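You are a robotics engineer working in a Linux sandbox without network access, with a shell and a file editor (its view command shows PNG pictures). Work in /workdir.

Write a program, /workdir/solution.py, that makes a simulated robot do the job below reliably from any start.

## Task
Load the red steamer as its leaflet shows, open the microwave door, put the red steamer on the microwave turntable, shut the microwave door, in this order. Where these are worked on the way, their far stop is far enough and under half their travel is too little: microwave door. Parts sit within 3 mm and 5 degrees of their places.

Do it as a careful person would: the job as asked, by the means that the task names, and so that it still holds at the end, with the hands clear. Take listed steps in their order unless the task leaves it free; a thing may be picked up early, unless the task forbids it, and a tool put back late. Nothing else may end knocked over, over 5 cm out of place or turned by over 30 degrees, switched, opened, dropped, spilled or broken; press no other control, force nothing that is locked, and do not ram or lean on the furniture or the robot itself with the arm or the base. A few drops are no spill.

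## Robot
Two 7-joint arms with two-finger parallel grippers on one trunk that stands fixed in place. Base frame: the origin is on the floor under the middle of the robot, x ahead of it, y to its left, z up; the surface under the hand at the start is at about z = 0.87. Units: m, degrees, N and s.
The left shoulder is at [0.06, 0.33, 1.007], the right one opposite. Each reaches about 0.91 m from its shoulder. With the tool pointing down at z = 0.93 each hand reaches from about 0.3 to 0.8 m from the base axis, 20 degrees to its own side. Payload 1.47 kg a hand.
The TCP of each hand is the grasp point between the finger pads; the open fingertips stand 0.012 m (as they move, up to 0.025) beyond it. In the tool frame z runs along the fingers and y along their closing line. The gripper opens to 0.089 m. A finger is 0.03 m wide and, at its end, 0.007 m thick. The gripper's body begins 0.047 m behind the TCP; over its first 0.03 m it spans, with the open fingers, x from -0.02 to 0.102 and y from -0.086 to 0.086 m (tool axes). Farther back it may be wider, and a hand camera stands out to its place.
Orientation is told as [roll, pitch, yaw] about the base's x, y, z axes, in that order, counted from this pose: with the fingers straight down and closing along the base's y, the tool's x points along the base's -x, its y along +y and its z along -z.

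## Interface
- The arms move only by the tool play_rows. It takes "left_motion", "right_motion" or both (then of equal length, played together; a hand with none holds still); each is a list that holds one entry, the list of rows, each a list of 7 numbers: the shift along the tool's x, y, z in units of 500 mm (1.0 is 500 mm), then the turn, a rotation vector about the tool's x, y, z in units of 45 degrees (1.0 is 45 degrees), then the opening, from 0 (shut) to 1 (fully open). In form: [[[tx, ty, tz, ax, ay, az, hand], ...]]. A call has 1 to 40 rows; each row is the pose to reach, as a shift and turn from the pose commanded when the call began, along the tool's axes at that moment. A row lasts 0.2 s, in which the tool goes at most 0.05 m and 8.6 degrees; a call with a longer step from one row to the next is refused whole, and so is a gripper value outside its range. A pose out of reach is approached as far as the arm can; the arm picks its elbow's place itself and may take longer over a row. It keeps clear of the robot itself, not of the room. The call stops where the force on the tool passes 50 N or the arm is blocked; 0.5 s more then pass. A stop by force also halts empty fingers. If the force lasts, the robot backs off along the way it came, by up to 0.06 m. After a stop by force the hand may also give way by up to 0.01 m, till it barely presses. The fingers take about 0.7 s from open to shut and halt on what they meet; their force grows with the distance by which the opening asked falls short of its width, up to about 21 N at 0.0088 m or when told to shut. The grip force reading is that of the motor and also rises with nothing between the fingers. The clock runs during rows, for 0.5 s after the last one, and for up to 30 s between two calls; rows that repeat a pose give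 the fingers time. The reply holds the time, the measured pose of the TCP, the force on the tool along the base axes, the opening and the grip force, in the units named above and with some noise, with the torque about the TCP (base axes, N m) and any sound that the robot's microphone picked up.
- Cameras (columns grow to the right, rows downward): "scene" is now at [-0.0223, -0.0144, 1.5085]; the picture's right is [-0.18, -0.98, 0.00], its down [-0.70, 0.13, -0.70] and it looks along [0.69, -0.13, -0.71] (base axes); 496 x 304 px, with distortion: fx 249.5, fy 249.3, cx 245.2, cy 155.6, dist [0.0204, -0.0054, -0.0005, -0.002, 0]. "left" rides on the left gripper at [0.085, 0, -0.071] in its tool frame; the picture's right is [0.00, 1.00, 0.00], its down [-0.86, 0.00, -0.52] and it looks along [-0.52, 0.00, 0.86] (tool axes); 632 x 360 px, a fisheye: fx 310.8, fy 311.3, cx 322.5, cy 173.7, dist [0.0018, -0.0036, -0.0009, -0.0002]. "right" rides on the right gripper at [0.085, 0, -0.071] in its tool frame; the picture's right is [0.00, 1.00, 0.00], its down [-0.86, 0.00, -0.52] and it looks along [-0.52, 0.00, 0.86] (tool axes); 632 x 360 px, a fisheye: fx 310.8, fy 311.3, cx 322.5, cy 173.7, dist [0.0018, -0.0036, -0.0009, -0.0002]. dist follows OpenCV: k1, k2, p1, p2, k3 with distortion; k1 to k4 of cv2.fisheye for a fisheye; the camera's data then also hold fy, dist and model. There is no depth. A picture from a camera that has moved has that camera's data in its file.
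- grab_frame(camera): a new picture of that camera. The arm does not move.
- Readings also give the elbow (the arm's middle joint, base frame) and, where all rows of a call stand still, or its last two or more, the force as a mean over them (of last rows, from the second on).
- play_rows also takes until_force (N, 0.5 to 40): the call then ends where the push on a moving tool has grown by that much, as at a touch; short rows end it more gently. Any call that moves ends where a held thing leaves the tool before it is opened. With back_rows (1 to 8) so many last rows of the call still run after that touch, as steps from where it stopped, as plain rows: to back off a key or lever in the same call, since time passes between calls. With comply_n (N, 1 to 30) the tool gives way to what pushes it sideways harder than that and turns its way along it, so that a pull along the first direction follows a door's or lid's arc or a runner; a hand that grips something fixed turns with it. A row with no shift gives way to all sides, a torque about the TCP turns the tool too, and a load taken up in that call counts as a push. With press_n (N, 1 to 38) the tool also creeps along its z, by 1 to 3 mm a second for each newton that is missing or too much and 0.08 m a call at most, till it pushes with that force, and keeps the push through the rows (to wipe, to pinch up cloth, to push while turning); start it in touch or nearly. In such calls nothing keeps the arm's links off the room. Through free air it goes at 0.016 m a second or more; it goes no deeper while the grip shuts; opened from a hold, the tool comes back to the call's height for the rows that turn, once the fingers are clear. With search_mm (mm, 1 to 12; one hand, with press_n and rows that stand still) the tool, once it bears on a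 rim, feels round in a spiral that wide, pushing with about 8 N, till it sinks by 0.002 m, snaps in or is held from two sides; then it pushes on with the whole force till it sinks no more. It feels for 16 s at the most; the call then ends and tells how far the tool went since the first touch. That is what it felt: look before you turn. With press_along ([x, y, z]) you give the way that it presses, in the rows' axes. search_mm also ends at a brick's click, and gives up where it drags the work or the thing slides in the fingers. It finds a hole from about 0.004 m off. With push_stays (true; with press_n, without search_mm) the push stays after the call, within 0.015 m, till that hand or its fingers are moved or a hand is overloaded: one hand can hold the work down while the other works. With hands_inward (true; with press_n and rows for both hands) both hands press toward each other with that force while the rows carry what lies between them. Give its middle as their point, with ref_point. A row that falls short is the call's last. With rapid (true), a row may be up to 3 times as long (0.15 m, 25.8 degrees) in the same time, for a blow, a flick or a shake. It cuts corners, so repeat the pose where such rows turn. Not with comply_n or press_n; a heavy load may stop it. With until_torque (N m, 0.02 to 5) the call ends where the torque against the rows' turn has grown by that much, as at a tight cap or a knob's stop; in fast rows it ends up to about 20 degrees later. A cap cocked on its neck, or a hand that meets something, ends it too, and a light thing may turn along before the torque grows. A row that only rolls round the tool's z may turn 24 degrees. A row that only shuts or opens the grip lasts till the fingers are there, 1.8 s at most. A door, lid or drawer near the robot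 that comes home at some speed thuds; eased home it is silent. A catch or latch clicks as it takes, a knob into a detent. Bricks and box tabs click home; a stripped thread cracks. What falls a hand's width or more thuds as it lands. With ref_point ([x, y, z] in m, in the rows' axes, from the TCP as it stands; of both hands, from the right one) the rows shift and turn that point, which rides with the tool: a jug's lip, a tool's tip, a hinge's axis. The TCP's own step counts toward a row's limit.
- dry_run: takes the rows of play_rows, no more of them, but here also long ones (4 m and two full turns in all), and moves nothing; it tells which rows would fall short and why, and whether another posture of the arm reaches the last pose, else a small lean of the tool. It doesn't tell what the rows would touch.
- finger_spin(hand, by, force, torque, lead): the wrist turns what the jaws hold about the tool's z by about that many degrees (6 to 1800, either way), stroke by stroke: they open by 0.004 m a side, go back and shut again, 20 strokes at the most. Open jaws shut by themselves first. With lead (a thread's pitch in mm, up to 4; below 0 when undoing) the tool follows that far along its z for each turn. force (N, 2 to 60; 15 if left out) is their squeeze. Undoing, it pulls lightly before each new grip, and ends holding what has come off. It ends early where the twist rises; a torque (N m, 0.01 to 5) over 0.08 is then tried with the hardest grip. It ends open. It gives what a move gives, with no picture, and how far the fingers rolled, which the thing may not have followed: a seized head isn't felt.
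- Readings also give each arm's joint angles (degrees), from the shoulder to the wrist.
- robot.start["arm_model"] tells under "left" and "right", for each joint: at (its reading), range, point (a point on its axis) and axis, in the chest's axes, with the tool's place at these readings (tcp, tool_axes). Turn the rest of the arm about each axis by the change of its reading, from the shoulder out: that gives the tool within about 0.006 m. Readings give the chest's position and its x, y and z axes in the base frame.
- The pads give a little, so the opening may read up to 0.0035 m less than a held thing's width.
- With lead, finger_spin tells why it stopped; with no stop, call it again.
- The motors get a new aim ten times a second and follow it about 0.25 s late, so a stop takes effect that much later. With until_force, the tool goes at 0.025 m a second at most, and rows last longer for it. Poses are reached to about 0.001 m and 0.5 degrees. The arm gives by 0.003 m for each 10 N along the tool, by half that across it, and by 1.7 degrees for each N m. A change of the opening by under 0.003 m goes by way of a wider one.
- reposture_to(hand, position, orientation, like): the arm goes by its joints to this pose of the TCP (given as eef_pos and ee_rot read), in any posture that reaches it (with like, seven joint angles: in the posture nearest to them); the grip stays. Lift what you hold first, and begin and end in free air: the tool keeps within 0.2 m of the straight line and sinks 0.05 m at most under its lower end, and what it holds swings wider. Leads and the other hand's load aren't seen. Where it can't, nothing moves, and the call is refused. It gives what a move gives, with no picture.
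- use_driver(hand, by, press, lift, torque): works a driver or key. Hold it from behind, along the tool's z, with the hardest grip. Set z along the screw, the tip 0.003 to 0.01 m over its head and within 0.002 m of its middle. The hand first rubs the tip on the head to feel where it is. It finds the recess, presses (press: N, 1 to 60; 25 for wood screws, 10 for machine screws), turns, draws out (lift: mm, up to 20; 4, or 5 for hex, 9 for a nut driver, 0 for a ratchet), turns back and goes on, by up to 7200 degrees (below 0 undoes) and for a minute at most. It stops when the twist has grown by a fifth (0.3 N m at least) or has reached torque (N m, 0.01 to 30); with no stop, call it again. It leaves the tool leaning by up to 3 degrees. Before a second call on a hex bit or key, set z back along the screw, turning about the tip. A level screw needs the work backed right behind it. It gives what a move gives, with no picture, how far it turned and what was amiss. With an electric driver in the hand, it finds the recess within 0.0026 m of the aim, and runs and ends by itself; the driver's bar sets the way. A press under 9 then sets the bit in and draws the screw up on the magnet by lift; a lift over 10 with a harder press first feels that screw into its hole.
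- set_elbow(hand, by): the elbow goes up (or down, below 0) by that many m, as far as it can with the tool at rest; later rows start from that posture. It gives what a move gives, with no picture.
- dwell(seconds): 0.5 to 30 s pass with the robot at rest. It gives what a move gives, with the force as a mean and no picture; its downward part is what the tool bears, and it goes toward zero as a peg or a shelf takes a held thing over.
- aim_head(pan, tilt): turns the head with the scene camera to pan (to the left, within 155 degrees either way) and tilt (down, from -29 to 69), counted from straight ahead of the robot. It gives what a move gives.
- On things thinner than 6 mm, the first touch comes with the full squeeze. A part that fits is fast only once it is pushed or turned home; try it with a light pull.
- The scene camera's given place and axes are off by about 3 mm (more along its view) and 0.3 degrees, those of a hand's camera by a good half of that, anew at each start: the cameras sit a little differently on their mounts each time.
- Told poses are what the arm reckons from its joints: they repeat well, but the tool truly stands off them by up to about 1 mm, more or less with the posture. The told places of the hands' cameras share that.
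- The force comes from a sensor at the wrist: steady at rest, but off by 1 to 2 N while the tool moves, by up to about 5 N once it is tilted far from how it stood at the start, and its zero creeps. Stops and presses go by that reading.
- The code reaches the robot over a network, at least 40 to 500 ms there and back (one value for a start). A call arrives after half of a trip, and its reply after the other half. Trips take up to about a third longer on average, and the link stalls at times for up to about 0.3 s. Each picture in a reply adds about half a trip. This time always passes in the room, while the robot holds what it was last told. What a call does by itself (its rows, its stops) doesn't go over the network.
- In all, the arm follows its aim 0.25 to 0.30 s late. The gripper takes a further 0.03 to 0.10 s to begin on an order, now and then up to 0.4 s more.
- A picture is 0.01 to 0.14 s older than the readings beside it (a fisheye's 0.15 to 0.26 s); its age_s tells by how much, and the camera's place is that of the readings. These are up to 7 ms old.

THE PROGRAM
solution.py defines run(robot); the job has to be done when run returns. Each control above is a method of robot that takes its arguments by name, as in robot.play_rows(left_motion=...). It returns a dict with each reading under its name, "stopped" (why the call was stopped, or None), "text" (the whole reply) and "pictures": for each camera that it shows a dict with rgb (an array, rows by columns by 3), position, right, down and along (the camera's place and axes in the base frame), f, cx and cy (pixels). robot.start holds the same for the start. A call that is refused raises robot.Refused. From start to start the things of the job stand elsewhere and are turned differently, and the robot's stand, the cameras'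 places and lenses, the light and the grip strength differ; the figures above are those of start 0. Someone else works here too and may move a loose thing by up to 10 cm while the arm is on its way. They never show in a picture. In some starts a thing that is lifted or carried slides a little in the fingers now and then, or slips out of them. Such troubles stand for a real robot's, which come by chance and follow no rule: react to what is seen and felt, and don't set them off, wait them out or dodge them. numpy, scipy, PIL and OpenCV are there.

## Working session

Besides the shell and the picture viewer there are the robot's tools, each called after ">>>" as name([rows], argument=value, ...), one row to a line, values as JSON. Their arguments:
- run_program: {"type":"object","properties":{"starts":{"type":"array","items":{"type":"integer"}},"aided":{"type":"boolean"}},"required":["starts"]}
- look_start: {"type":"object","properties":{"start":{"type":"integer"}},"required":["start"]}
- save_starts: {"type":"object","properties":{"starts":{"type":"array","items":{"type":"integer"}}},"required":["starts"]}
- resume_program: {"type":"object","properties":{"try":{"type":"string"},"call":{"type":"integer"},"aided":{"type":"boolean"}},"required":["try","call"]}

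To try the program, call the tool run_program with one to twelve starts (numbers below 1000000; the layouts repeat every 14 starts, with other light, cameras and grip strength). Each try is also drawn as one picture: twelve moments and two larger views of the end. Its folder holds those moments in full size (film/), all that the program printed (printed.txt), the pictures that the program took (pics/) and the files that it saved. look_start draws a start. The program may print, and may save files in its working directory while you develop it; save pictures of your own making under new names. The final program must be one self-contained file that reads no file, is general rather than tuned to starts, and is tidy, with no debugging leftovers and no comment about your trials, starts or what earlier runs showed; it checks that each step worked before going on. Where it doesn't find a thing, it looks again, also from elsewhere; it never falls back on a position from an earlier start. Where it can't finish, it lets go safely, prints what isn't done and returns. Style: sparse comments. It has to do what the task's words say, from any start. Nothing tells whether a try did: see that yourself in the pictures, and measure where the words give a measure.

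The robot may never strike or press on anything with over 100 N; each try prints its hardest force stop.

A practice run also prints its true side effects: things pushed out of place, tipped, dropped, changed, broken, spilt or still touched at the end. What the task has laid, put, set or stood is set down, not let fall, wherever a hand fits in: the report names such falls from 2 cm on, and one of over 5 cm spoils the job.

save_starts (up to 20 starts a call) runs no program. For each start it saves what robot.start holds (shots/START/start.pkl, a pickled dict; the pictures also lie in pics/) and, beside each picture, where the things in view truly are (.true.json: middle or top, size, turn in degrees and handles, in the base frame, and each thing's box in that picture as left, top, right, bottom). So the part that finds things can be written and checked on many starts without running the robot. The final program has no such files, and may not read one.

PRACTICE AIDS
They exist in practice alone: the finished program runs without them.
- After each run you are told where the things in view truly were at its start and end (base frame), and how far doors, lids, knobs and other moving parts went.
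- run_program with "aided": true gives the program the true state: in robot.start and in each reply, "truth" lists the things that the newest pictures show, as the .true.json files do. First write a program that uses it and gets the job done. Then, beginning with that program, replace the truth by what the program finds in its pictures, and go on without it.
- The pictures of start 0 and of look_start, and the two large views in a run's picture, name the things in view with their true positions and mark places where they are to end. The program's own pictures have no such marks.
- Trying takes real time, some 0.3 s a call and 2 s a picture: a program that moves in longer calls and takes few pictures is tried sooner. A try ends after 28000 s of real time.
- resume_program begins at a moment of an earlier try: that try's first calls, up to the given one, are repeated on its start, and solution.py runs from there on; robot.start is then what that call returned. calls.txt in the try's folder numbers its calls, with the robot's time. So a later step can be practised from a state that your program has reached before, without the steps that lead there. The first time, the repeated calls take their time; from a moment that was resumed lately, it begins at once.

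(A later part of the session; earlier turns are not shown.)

View /workdir/dev/v/a.png

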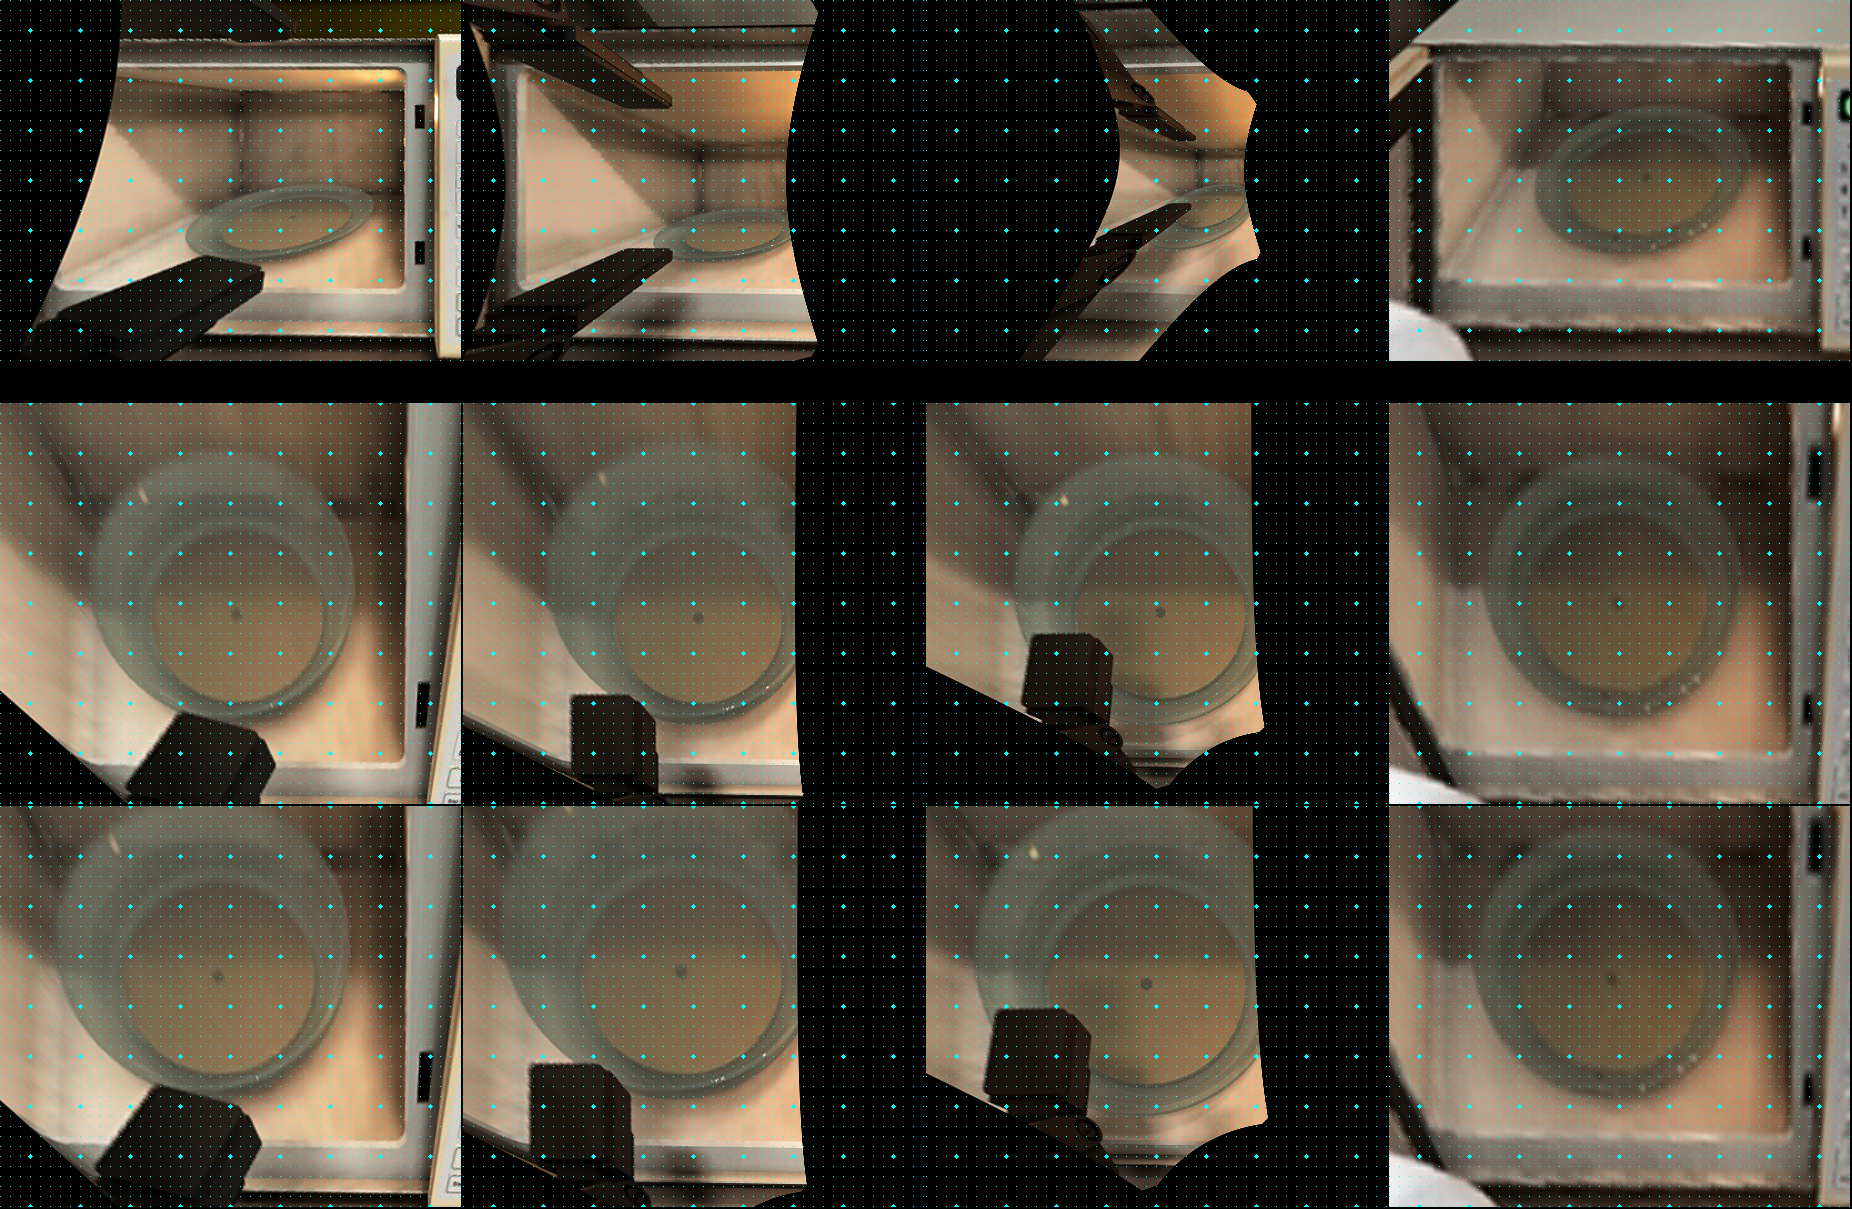

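```bash
cd /workdir && ls && ls dev && cat dev/base.py
```

```text
dev
pics
runs
shots
solution.py
start0
base.py
e1.py
e10.py
e2.py
e3.py
e4.py
e5.py
e6.py
e7.py
e8.py
e9.py
mont.py
mv.py
t.py
tr.py
v
vt.py
import numpy as np
import cv2
from scipy.spatial.transform import Rotation as Rot

DOWN = np.diag([-1.0, 1.0, -1.0])
SPAN = 0.0888


def rpy(roll=0.0, pitch=0.0, yaw=0.0):
    return Rot.from_euler("xyz", [roll, pitch, yaw], degrees=True).as_matrix() @ DOWN


def to_rpy(R):
    return Rot.from_matrix(R @ DOWN).as_euler("xyz", degrees=True)


def level(az, dip):
    return Rot.from_euler("ZYZ", [az, dip - 90, 180], degrees=True).as_matrix() @ DOWN


class Arm:
    def __init__(self, robot, side):
        self.robot, self.side = robot, side
        self.take(robot.start)
        self.grip = self.width

    def take(self, r):
        s = self.side
        self.last = r
        self.p = np.array(r[s + "_eef_pos"], float)
        self.R = rpy(*r[s + "_ee_rot"])
        self.q = np.array(r[s + "_joint angles"])
        self.width = r[s + "_width"]
        self.force = np.array(r[s + "_force"])
        return r

    def show(self, tag=""):
        r, s = self.last, self.side
        extra = [l for l in r["text"].split("\n") if not l.startswith(("left", "right", "chest", "head", "time"))]
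        print(tag, self.p.tolist(), r[s + "_ee_rot"], "F", r[s + "_force"], "T", r[s + "_ft_torque"], "w", self.width, r[s + "_gripper_force"], "q", self.q.round().astype(int).tolist(), [e[:70] for e in extra if not e.startswith("stops so")] or "")

    def rows(self, p, R, grip, step=0.045, turn=8.0):
        d = self.R.T @ (np.asarray(p) - self.p)
        w = Rot.from_matrix(self.R.T @ R).as_rotvec(degrees=True)
        n = int(max(1, np.ceil(np.linalg.norm(d) / step), np.ceil(np.linalg.norm(w) / turn)))
        return [[*(d * k / n / 0.5), *(w * k / n / 45), min(1, grip / SPAN)] for k in range(1, n + 1)]

    def go(self, p=None, R=None, grip=None, step=0.045, hold=1, **kw):
        p = self.p if p is None else np.asarray(p, float)
        R = self.R if R is None else R
        self.grip = self.grip if grip is None else grip
        rows = self.rows(p, R, self.grip, step)
        rows += [rows[-1]] * hold
        rows = [[float(v) for v in r] for r in rows]
        return self.take(self.robot.play_rows(**{self.side + "_motion": [rows]}, **kw))

    def repo(self, p, R, like):
        return self.take(self.robot.reposture_to(hand=self.side, position=list(map(float, p)), orientation=to_rpy(R).tolist(), like=like))

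    def pic(self):
        return self.robot.grab_frame(camera=self.side)


class Chain:
    def __init__(self, start, side):
        m = start["arm_model"][side]
        A, o = np.array(start["chest axes"]).T, np.array(start["chest position"])
        self.at, self.range = np.array(m["at"]), np.array(m["range"])
        self.points = np.array(m["point"]) @ A.T + o
        axes = np.array(m["axis"]) @ A.T
        self.axes = axes / np.linalg.norm(axes, axis=1)[:, None]
        self.tcp = A @ m["tcp"] + o
        self.tool = Rot.from_matrix(A @ np.array(m["tool_axes"]).T).as_matrix()

    def fk(self, q):
        turns = Rot.from_rotvec(self.axes * np.radians(q - self.at)[:, None]).as_matrix()
        R, t, pts, axes = np.eye(3), np.zeros(3), [], []
        for c, a, M in zip(self.points, self.axes, turns):
            pts.append(R @ c + t)
            axes.append(R @ a)
            t, R = t + R @ (c - M @ c), R @ M
        return R @ self.tcp + t, R @ self.tool, np.array(pts), np.array(axes)

    def ik(self, p, R, q, steps=60):
        q = np.array(q, float)
        for _ in range(steps):
            p0, R0, pts, axes = self.fk(q)
            e = np.r_[p - p0, 0.25 * Rot.from_matrix(R @ R0.T).as_rotvec()]
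            n = np.linalg.norm(e)
            if n < 5e-4:
                return q
            J = np.vstack([np.cross(axes, p0 - pts).T, 0.25 * axes.T])
            q += np.degrees(J.T @ np.linalg.solve(J @ J.T + 1e-4 * np.eye(6), e * min(1, 0.06 / n)))
            q = np.clip(q, self.range[:, 0] + 3, self.range[:, 1] - 3)
        return None


def reach(w): return np.interp(w,[0,0.012,0.026,0.036,0.045,0.06,0.075,0.0888],[0.0245,0.025,0.025,0.0246,0.0237,0.0211,0.0171,0.0122])
def u(a): return np.array([np.cos(np.radians(a)),np.sin(np.radians(a)),0])
Z=np.array([0,0,1.])
def at(p,z): return np.array([p[0],p[1],z])
def side(az,dip): return level(az,dip)@Rot.from_euler("z",90,degrees=True).as_matrix()
def path(A,poses,**kw):
    rows=[[*(A.R.T@(p-A.p)/0.5),*(Rot.from_matrix(A.R.T@R).as_rotvec(degrees=True)/45),min(1,A.grip/SPAN)] for p,R in poses]
    return A.take(A.robot.play_rows(**{A.side+"_motion":[[[float(v) for v in r] for r in rows]]},**kw))
def follow(C,q,poses):
    out=[q]
    for p,R in poses:
        p0,R0,_,_=C.fk(q); w=Rot.from_matrix(R@R0.T).as_rotvec(); n=int(max(np.linalg.norm(p-p0)/0.04,np.linalg.norm(w)/0.15))+1
        for k in range(1,n+1):
            q=C.ik(p0+(np.array(p)-p0)*k/n,Rot.from_rotvec(w*k/n).as_matrix()@R0,q,12)
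            if q is None: return None
            out.append(q)
    return np.array(out)
def best(C,poses,cond=lambda q:True):
    rng=np.random.default_rng(0); B=[]
    for k in range(150):
        q=C.ik(np.array(poses[0][0]),poses[0][1],rng.uniform([-90,-40,-50,60,-170,-80,-170],[90,40,50,140,170,120,170]))
        if q is None or not cond(q): continue
        Q=follow(C,q,poses[1:])
        if Q is None: continue
        m=np.minimum(Q-C.range[:,0],C.range[:,1]-Q).min(); e=min(C.fk(x)[2][3,2] for x in Q)
        B.append((min(m,20)/200+e,m,e,q,Q))
    b=max(B,key=lambda b:b[0]); print("plan",len(B),round(b[1]),round(b[2],3),b[3].round(),b[4][-1].round()); return b[3].tolist()
START={'arm_model': {'left': {'at': [35.61, -15.09, 10.76, 103.19, 2.8, 91.66, -133.9], 'range': [[-175.0, 175.0], [-116.0, 118.0], [-175.0, 175.0], [-3.0, 181.0], [-175.0, 175.0], [-95.0, 178.0], [-175.0, 175.0]], 'point': [[0.06, 0.33, 0.0], [0.06, 0.33, 0.0], [-0.002, 0.3744, 0.2829], [0.0327, 0.3375, 0.2963], [0.2659, 0.0898, 0.3836], [0.2659, 0.0898, 0.3836], [0.3186, 0.0351, 0.2865]], 'axis': [[0.0, 0.0, -1.0], [0.5823, 0.813, 0.0], [0.2117, -0.1516, -0.9655], [0.7186, 0.6937, 0.0486], [-0.6932, 0.7201, -0.0288], [0.7204, 0.6935, -0.0001], [0.0002, 0.0, 1.0]], 'slides': [False, False, False, False, False, False, False], 'tcp': [0.3186, 0.0351, 0.1367], 'tool_axes': [[-1.0, -0.0002, 0.0002], [-0.0002, 1.0, 0.0], [-0.0002, 0.0, -1.0]]}, 'right': {'at': [79.54, -49.77, -33.73, 104.66, -28.35, 116.71, -137.65], 'range': [[-175.0, 175.0], [-116.0, 118.0], [-175.0, 175.0], [-3.0, 181.0], [-175.0, 175.0], [-95.0, 178.0], [-175.0, 175.0]], 'point': [[0.06, -0.33, 0.0], [0.06, -0.33, 0.0], [0.0194, -0.55, 0.1892], [0.0532, -0.5275, 0.2226], [0.2807, -0.3687, 0.4378], [0.2807, -0.3687, 0.4378], [0.3368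, -0.3172, 0.3409]], 'axis': [[0.0, 0.0, 1.0], [-0.9834, 0.1815, 0.0], [-0.1386, -0.7507, 0.6459], [-0.7527, 0.5037, 0.4239], [0.6577, 0.6036, 0.4507], [-0.6762, 0.7368, 0.0], [0.001, 0.0009, -1.0]], 'slides': [False, False, False, False, False, False, False], 'tcp': [0.3369, -0.3171, 0.1911], 'tool_axes': [[-1.0, -0.0034, -0.001], [-0.0034, 1.0, 0.0009], [0.001, 0.0009, -1.0]]}}, 'chest axes': [[1.0, -0.0002, 0.0], [0.0002, 1.0, 0.0], [0.0, 0.0, 1.0]], 'chest position': [0.0, 0.0001, 1.0068]}
```

```bash
cd /workdir && cat dev/e8.py && cat dev/e10.py && cat dev/vt.py dev/mv.py
```

```text
def run(robot):
    R = Arm(robot, "right"); L = Arm(robot, "left")
    def T(name,A=None): return [t for t in (A or R).pic()["truth"] if t["name"]==name]
    def S(ts): return [(t["centre"],t["yaw"],t["tilt"]) for t in ts]
    L.repo([0.35, 0.25, 1.15], rpy(0,0,180), [15,-30,0,110,0,90,0])
    R.repo([0.35, -0.4, 1.15], rpy(0,0,180), [-10,-30,0,110,0,90,0])
    R.go([0.38,-0.1,1.0],rpy(0,0,270),grip=0)
    for yaw,ds in ((270,(0.005,0.010,0.013,0.02,0.035,0.045)),(225,(0.005,0.013,0.02,0.035)),(180,(0.005,0.03))):
        for d in ds:
            O=rpy(0,0,yaw); z=0.87+0.0245-d
            R.go([0.39,-0.1,R.p[2]]); R.go([0.39,-0.1,z],O); R.go([0.428,-0.1,z],O,step=0.001,hold=0,until_force=3); print("edge",yaw,d,R.p[0])
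    R.go([0.39,-0.1,R.p[2]]); R.go([0.39,-0.1,1.05]); R.go([0.33,-0.35,1.05])
    s=T("red steamer")[0]; ya=s["yaw"]+90; c=np.array(s["centre"])+0.022*u(ya)
    for name,y,top,food,w,h in (("green steamer basket",-0.52,0.944,"corn piece",0.036,0.032),("white steamer basket",-0.69,0.988,"dumpling",0.031,0.03)):
        R.go([0.32,y,1.08],rpy(0,0,180)); g=T(name)[0]
        yb=g["yaw"]+90; O=rpy(0,0,180+yb); p=np.array(g["centre"])+0.0683*u(yb+90)
        R.go(at(p,0.99),O,grip=0.025); R.go(at(p,0.924),O); R.go(grip=0,hold=3)
        R.go(at(p,1.04),O)
        O=rpy(0,0,180+ya); p=c+0.0683*u(ya+90)
        R.go(at(p,1.04),O); R.go(at(p,top+0.012),O)
        R.go(at(p,top-0.005),O,step=0.001,hold=0,until_force=4); print("down",R.p)
        R.go(grip=0.025,hold=3); R.go(at(p,1.07),O); print(S(T(name)))
        R.go([0.56,-0.33,1.13],O)
        for k,t in enumerate(T(food)):
            p=np.array(t["centre"]); O=rpy(0,0,135 if food=="dumpling" else 200)
            zt=t["foot_top_z"][0]+(0.016 if food!="dumpling" else 0.008)+reach(0.04)
            p=p+0.007*O[:,0]
            R.go(at(p,1.07),O,grip=0.058); R.go(at(p,0.95),O); R.go(at(p,zt),O); R.go(grip=w,hold=3); R.go(at(p,1.07),O)
            a=ya+45+90*k; yaw=a%360; O=rpy(0,0,yaw); p=c+(0.0467-0.007)*u(a)
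            R.go(at(p,1.07),rpy(0,0,180)); R.go(at(p,top+0.05),O)
            z=top-0.046+zt-t["foot_top_z"][0]
            R.go(at(p,z+0.02),O,step=0.01); R.go(at(p,z-0.005),O,step=0.001,hold=0,until_force=2); print("food",round(R.p[2]-z,4),R.force)
            R.go(grip=w+0.009,hold=3); f=R.force; R.go(at(p,top+0.04),O,step=0.01); R.go(at(p,1.07),O); R.go(R=rpy(0,0,180)); print(f,(c+0.0467*u(a)).round(3))
        R.go(at(c-[0.03,0,0],1.09)); print(S(T(food)))
    R.go([0.32,-0.86,1.08]); t=T("red steamer lid")[0]; p=np.array(t["centre"]); O=rpy(0,0,t["yaw"]+180)
    R.go(at(p,0.97),O,grip=0.06); R.go(at(p,0.912),O); R.go(grip=0.02,hold=3); R.show("lid"); R.go(at(p,1.06),O,hold=4); R.show("lid")
    O=rpy(0,0,90+ya); R.go(at(c,1.06),O); R.go(at(c,1.032),O); R.go(at(c,1.015),O,step=0.001,hold=0,until_force=4); R.show("down")
    R.go(grip=0.05,hold=3); R.go(at(c,1.1),O); print(S(T("red steamer lid")))
    R.go([0.485,-0.314,1.1]); t=T("white vent plug")[0]; p=np.array(t["centre"]); O=rpy(0,0,180)
    R.go(R=O); R.go(at(p,0.96),O,grip=0.045); R.go(at(p,0.915),O); R.go(grip=0.015,hold=3); R.go(at(p,1.1),O)
    R.go(at(c,1.1),O); R.go(at(c,1.057),O); R.pic(); R.go(at(c,1.03),O,step=0.001,hold=0,until_force=2); R.show("plug")
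    for k in range(4): R.go(R.p-0.0015*(k+1)*Z,hold=3); R.show("push")
    R.go(R.p+0.004*Z,hold=3); R.show("pull"); R.go(R.p-0.005*Z,hold=3); R.show("push")
    R.go(grip=0.045,hold=3); R.go(at(c,1.15),O); print(S(T("white vent plug")))
    R.go([0.3,-0.6,1.15])

import pickle
def run(robot):
    R = Arm(robot, "right"); L = Arm(robot, "left")
    print("arm_model" in robot.start)
    C=Chain(START,"left")
    def T(name,A=None): return [t for t in (A or R).pic()["truth"] if t["name"]==name]
    def S(ts): return [(t["centre"],t["yaw"],t["tilt"]) for t in ts]
    def door(): print([x["now"] for x in robot.grab_frame(camera="scene")["truth"] if x["name"]=="microwave door"])
    c=np.array([0.365,-0.339,0]); c2=np.array([0.33,-0.315,0])
    R.repo(at(c,1.12), rpy(0,0,220), [0,-30,0,110,0,90,-35])
    R.go(at(c,1.021),grip=0.06); R.go(grip=0,hold=3); R.go(at(c2,1.020),rpy(0,0,140),step=0.002); R.go(grip=0.06,hold=3); R.go(at(c2,1.12))
    R.go([0.33,-0.22,1.12],rpy(0,0,270))
    s=T("red steamer")[0]; ya=s["yaw"]+90; c=np.array(s["centre"])+0.022*u(ya)
    R.go([0.55,-0.36,1.12],rpy(0,0,150))
    tip=np.array([0,-0.048,0.0125])
    O=level(-36,0); d=u(-36)
    t=np.array([0.6227,-0.0125,1.03]); piv=np.array([0.634,0.351,1.03]); t0=t+0.021*d-O@tip
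    def arc(a): M=Rot.from_euler("z",-a,degrees=True).as_matrix(); return piv+M@(t0-piv),M@O
    P=[(t0-0.12*d,O),(t0,O),arc(18),(arc(18)[0]-0.07*u(-54),arc(18)[1])]
    L.repo(*P[0],best(C,P)); L.show()
    L.go(t-0.02*d-O@tip, O); L.go(t-0.02*d-O@tip, O)
    L.go(t0, O, step=0.002, hold=0, until_force=5); L.show("in")
    t0=L.p.copy()-[0,0.002,0]
    path(L,[arc(a) for a in np.linspace(0.5,18,36)]); L.show("pulled"); door()
    L.go(L.p-0.07*u(-54),step=0.004); L.show("out"); door()
    def top(a,z=1.17): return at(piv+0.28*u(-90-a),z),rpy(0,0,270-a)
    L.go(at(L.p,1.2),level(-54,20)); L.show(); L.repo(*top(35,1.25),best(C,[top(35,1.25),top(18,1.205),top(18),top(50),top(95)])); L.show(); L.go(*top(18,1.205)); L.show("over")
    L.go(*top(18),step=0.004,until_force=5); L.show("straddle")
    path(L,[top(a) for a in np.linspace(20,95,40)]); L.show("swung"); door()
    L.go(at(L.p,1.22)); L.go([0.42,0.1,1.22],rpy(0,0,180)); 
    O=side(ya,0)
    p=at(c-(0.07+0.027)*u(ya),0.887)
    P=[([0.5,0.05,1.1],side(-15,10)),([0.6,0.157,1.02],side(0,0)),([0.40,-0.1,1.0],side(-50,0)),(p-0.06*u(ya)+0.08*Z,O),(p-0.06*u(ya),O),(p,O)]
    L.repo(*P[0],best(C,P,lambda q:q[5]<0)); L.show(); L.pic()
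    L.go(*P[1]); L.show(); L.pic()
    L.go([0.68,0.157,1.03],side(0,5)); L.pic(); L.go([0.68,0.157,1.0],side(0,10)); L.pic(); L.go(*P[1])
    L.go(*P[2],grip=0.05); L.show(); robot.grab_frame(camera="scene")
    L.go(p-0.06*u(ya)+0.08*Z,O); L.show()
    L.go(p-0.06*u(ya),O); L.show(); L.pic(); L.go(p,O,step=0.004,until_force=3); L.show("at"); L.pic()
    L.go(grip=0,hold=3); L.show("grip")
    for dz in (0.004,0.012,0.02,0.03):
        L.go(p+dz*Z,O,step=0.002,hold=5); L.show(dz); print(S(T("red steamer")))
    L.pic()
    robot.dwell(seconds=10);  print(S(T("red steamer")))
import cv2,json,numpy as np
class P:
    def __init__(s,f):
        f=f.replace('.png','')
        d=json.load(open(f+'.json')); s.d=d
        s.bgr=cv2.imread(f+'.png'); s.o=np.array(d['position'])
        A=np.array([d['right'],d['down'],d['along']]); u,_,v=np.linalg.svd(A); s.A=u@v
    def proj(s,X):
        d=s.d;c=(np.asarray(X,float)-s.o)@s.A.T;k=d['dist']
        if d['model']=='fisheye':
            r=np.hypot(c[...,0],c[...,1])+1e-12;t=np.arctan2(r,c[...,2]);t2=t*t
            g=t*(1+t2*(k[0]+t2*(k[1]+t2*(k[2]+t2*k[3]))))/r
            return np.stack([d['f']*g*c[...,0]+d['cx'],d['fy']*g*c[...,1]+d['cy']],-1)
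        x,y=c[...,0]/c[...,2],c[...,1]/c[...,2];r2=x*x+y*y;g=1+k[0]*r2+k[1]*r2*r2
        return np.stack([d['f']*(x*g+2*k[2]*x*y+k[3]*(r2+2*x*x))+d['cx'],d['fy']*(y*g+k[2]*(r2+2*y*y)+2*k[3]*x*y)+d['cy']],-1)
    def ray(s,uv):
        d=s.d;K=np.array([[d['f'],0,d['cx']],[0,d['fy'],d['cy']],[0,0,1]])
        p=np.array(uv,float).reshape(-1,1,2)
        q=(cv2.fisheye.undistortPoints(p,K,np.array(d['dist'])) if d['model']=='fisheye' else cv2.undistortPoints(p,K,np.array(d['dist']))).reshape(-1,2)
        r=np.c_[q,np.ones(len(q))]@s.A
        return r/np.linalg.norm(r,axis=1)[:,None]
    def ortho(s,o,ex,ey,w,h,res=0.0005,grid=0.01,lab=True):
        o,ex,ey=map(lambda a:np.array(a,float),(o,ex,ey))
        a=np.arange(-w/2,w/2+1e-9,res);b=np.arange(-h/2,h/2+1e-9,res)
        X=o+a[None,:,None]*ex+b[:,None,None]*ey
        uv=s.proj(X).astype(np.float32)
        im=cv2.remap(s.bgr,uv[...,0],uv[...,1],cv2.INTER_CUBIC)
        if grid:
            for i in range(-int(w/2/grid),int(w/2/grid)+1):
                for j in range(-int(h/2/grid),int(h/2/grid)+1):
                    c=(int(round((i*grid+w/2)/res)),int(round((j*grid+h/2)/res)))
                    cv2.circle(im,c,2 if (i%5==0 and j%5==0) else 0,(255,255,0),-1)
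        return im
def tri(*a):
    A=np.zeros((3,3));b=np.zeros(3);L=[]
    for p,uv in a:
        r=p.ray(uv)[0];M=np.eye(3)-np.outer(r,r);A+=M;b+=M@p.o;L.append((M,p.o))
    x=np.linalg.solve(A,b)
    return x.round(4),[round(float(np.linalg.norm(M@(x-o)))*1000,1) for M,o in L]
def tile(ims,cols,name):
    h=max(i.shape[0] for i in ims)+2;w=max(i.shape[1] for i in ims)+2
    M=np.zeros((-(-len(ims)//cols)*h,cols*w,3),np.uint8)
    for k,i in enumerate(ims):
        if i.ndim==2: i=np.dstack([i]*3)
        M[k//cols*h:k//cols*h+i.shape[0],k%cols*w:k%cols*w+i.shape[1]]=i
    cv2.imwrite('/workdir/dev/v/'+name+'.png',M)
import cv2,numpy as np,sys
# usage: mv.py out cols scale files...
out,cols,sc=sys.argv[1],int(sys.argv[2]),float(sys.argv[3])
ims=[]
for f in sys.argv[4:]:
    im=cv2.imread(f)
    if ('left' in f or 'right' in f) and im.shape[:2]==(360,632): im=im[::-1,::-1]
    im=cv2.resize(im,None,fx=sc,fy=sc,interpolation=cv2.INTER_CUBIC if sc>1 else cv2.INTER_AREA)
    cv2.putText(im,'/'.join(f.split('/')[-3::2])[:-4],(3,12),0,0.45,(0,255,0),1)
    ims.append(im)
h=max(i.shape[0] for i in ims);w=max(i.shape[1] for i in ims)
rows=-(-len(ims)//cols)
M=np.zeros((rows*h,cols*w,3),np.uint8)
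for k,i in enumerate(ims): M[k//cols*h:k//cols*h+i.shape[0],k%cols*w:k%cols*w+i.shape[1]]=i
cv2.imwrite('dev/v/'+out+'.png',M)
```

View /workdir/start0/pics/000_scene.png

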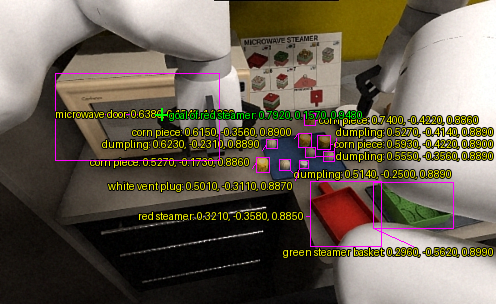

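View /workdir/dev/v/m1.png

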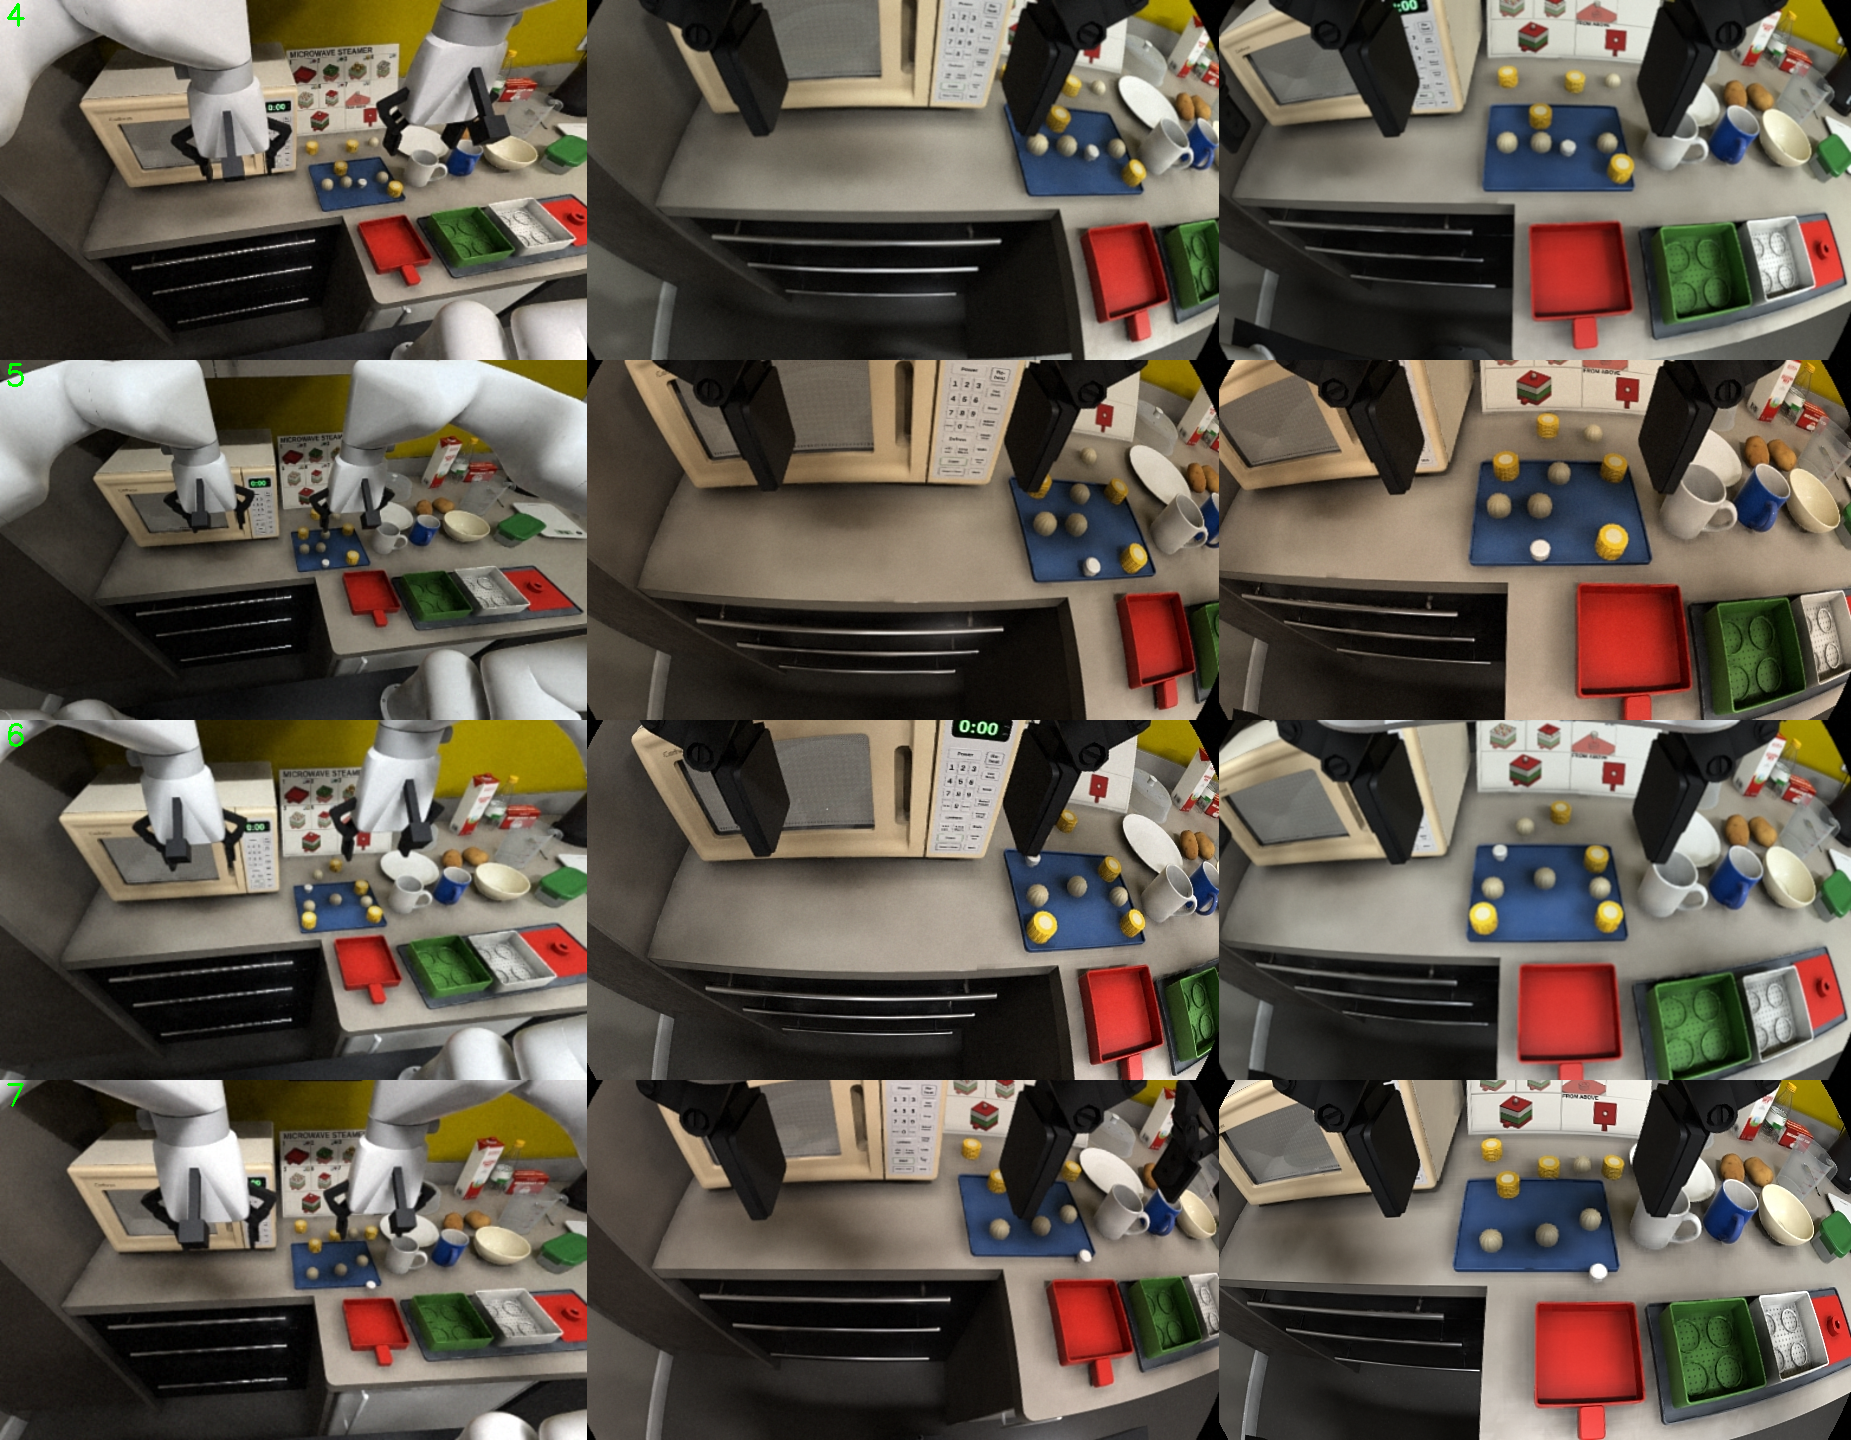

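```bash
cd /workdir && ls runs runs/012* runs/012*/pics && cat runs/012*/calls.txt | tail -70 | cut -c1-150; ls shots/0 shots/0/pics
```

```text
runs:
002_start0
003_start1
004_start1
005_start1
006_start1
007_start1
008_start1
009_start1
010_start1
011_start1
012_start1

runs/012_start1:
calls.txt
film
film.png
pics
printed.txt
solution.py

runs/012_start1/pics:
258_right.json
258_right.png
266_scene.json
266_scene.png
268_scene.json
268_scene.png
274_scene.json
274_scene.png
278_left.json
278_left.png
280_left.json
280_left.png
282_left.json
282_left.png
284_left.json
284_left.png
287_scene.json
287_scene.png
290_left.json
290_left.png
292_left.json
292_left.png
295_right.json
295_right.png
297_right.json
297_right.png
299_right.json
299_right.png
301_right.json
301_right.png
302_left.json
302_left.png
305_right.json
305_right.png
196 469.7 s play_rows
197 471.8 s play_rows
198 474.0 s play_rows
199 475.7 s play_rows
200 477.0 s play_rows
201 477.3 s grab_frame
202 480.9 s play_rows
203 482.5 s play_rows
204 484.2 s play_rows
205 485.9 s play_rows
206 487.6 s play_rows
207 489.3 s play_rows
208 491.0 s play_rows
209 493.2 s play_rows
210 494.9 s play_rows
211 495.2 s grab_frame
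212 497.8 s play_rows
213 501.6 s reposture_to
214 503.4 s play_rows
215 505.4 s play_rows
216 510.9 s play_rows
217 512.7 s play_rows
218 514.4 s play_rows
219 518.9 s play_rows
220 519.2 s grab_frame
221 523.6 s play_rows
222 529.5 s reposture_to
223 531.0 s play_rows
224 532.3 s play_rows
225 537.3 s play_rows
226 545.4 s play_rows
227 545.7 s grab_frame
228 550.5 s play_rows
229 550.8 s grab_frame
230 553.0 s play_rows
231 560.6 s reposture_to
232 562.4 s play_rows
233 564.7 s play_rows
234 573.6 s play_rows
235 573.9 s grab_frame
236 575.3 s play_rows
237 578.0 s play_rows
238 583.2 s reposture_to
239 583.5 s grab_frame
240 586.5 s play_rows
241 586.8 s grab_frame
242 588.5 s play_rows
243 588.8 s grab_frame
244 591.0 s play_rows
245 591.3 s grab_frame
246 592.9 s play_rows
247 595.6 s play_rows
248 595.9 s grab_frame
249 598.0 s play_rows
250 599.4 s play_rows
251 599.8 s grab_frame
252 604.2 s play_rows
253 604.5 s grab_frame
254 606.7 s play_rows
255 609.0 s play_rows
256 609.3 s grab_frame
257 613.1 s play_rows
258 613.4 s grab_frame
259 616.2 s play_rows
260 616.5 s grab_frame
261 619.6 s play_rows
262 619.9 s grab_frame
263 620.3 s grab_frame
264 631.2 s dwell
265 631.6 s grab_frame
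shots/0:
pics
start.pkl

shots/0/pics:
000_left.json
000_left.png
000_left.true.json
000_right.json
000_right.png
000_right.true.json
000_scene.json
000_scene.png
000_scene.true.json
```

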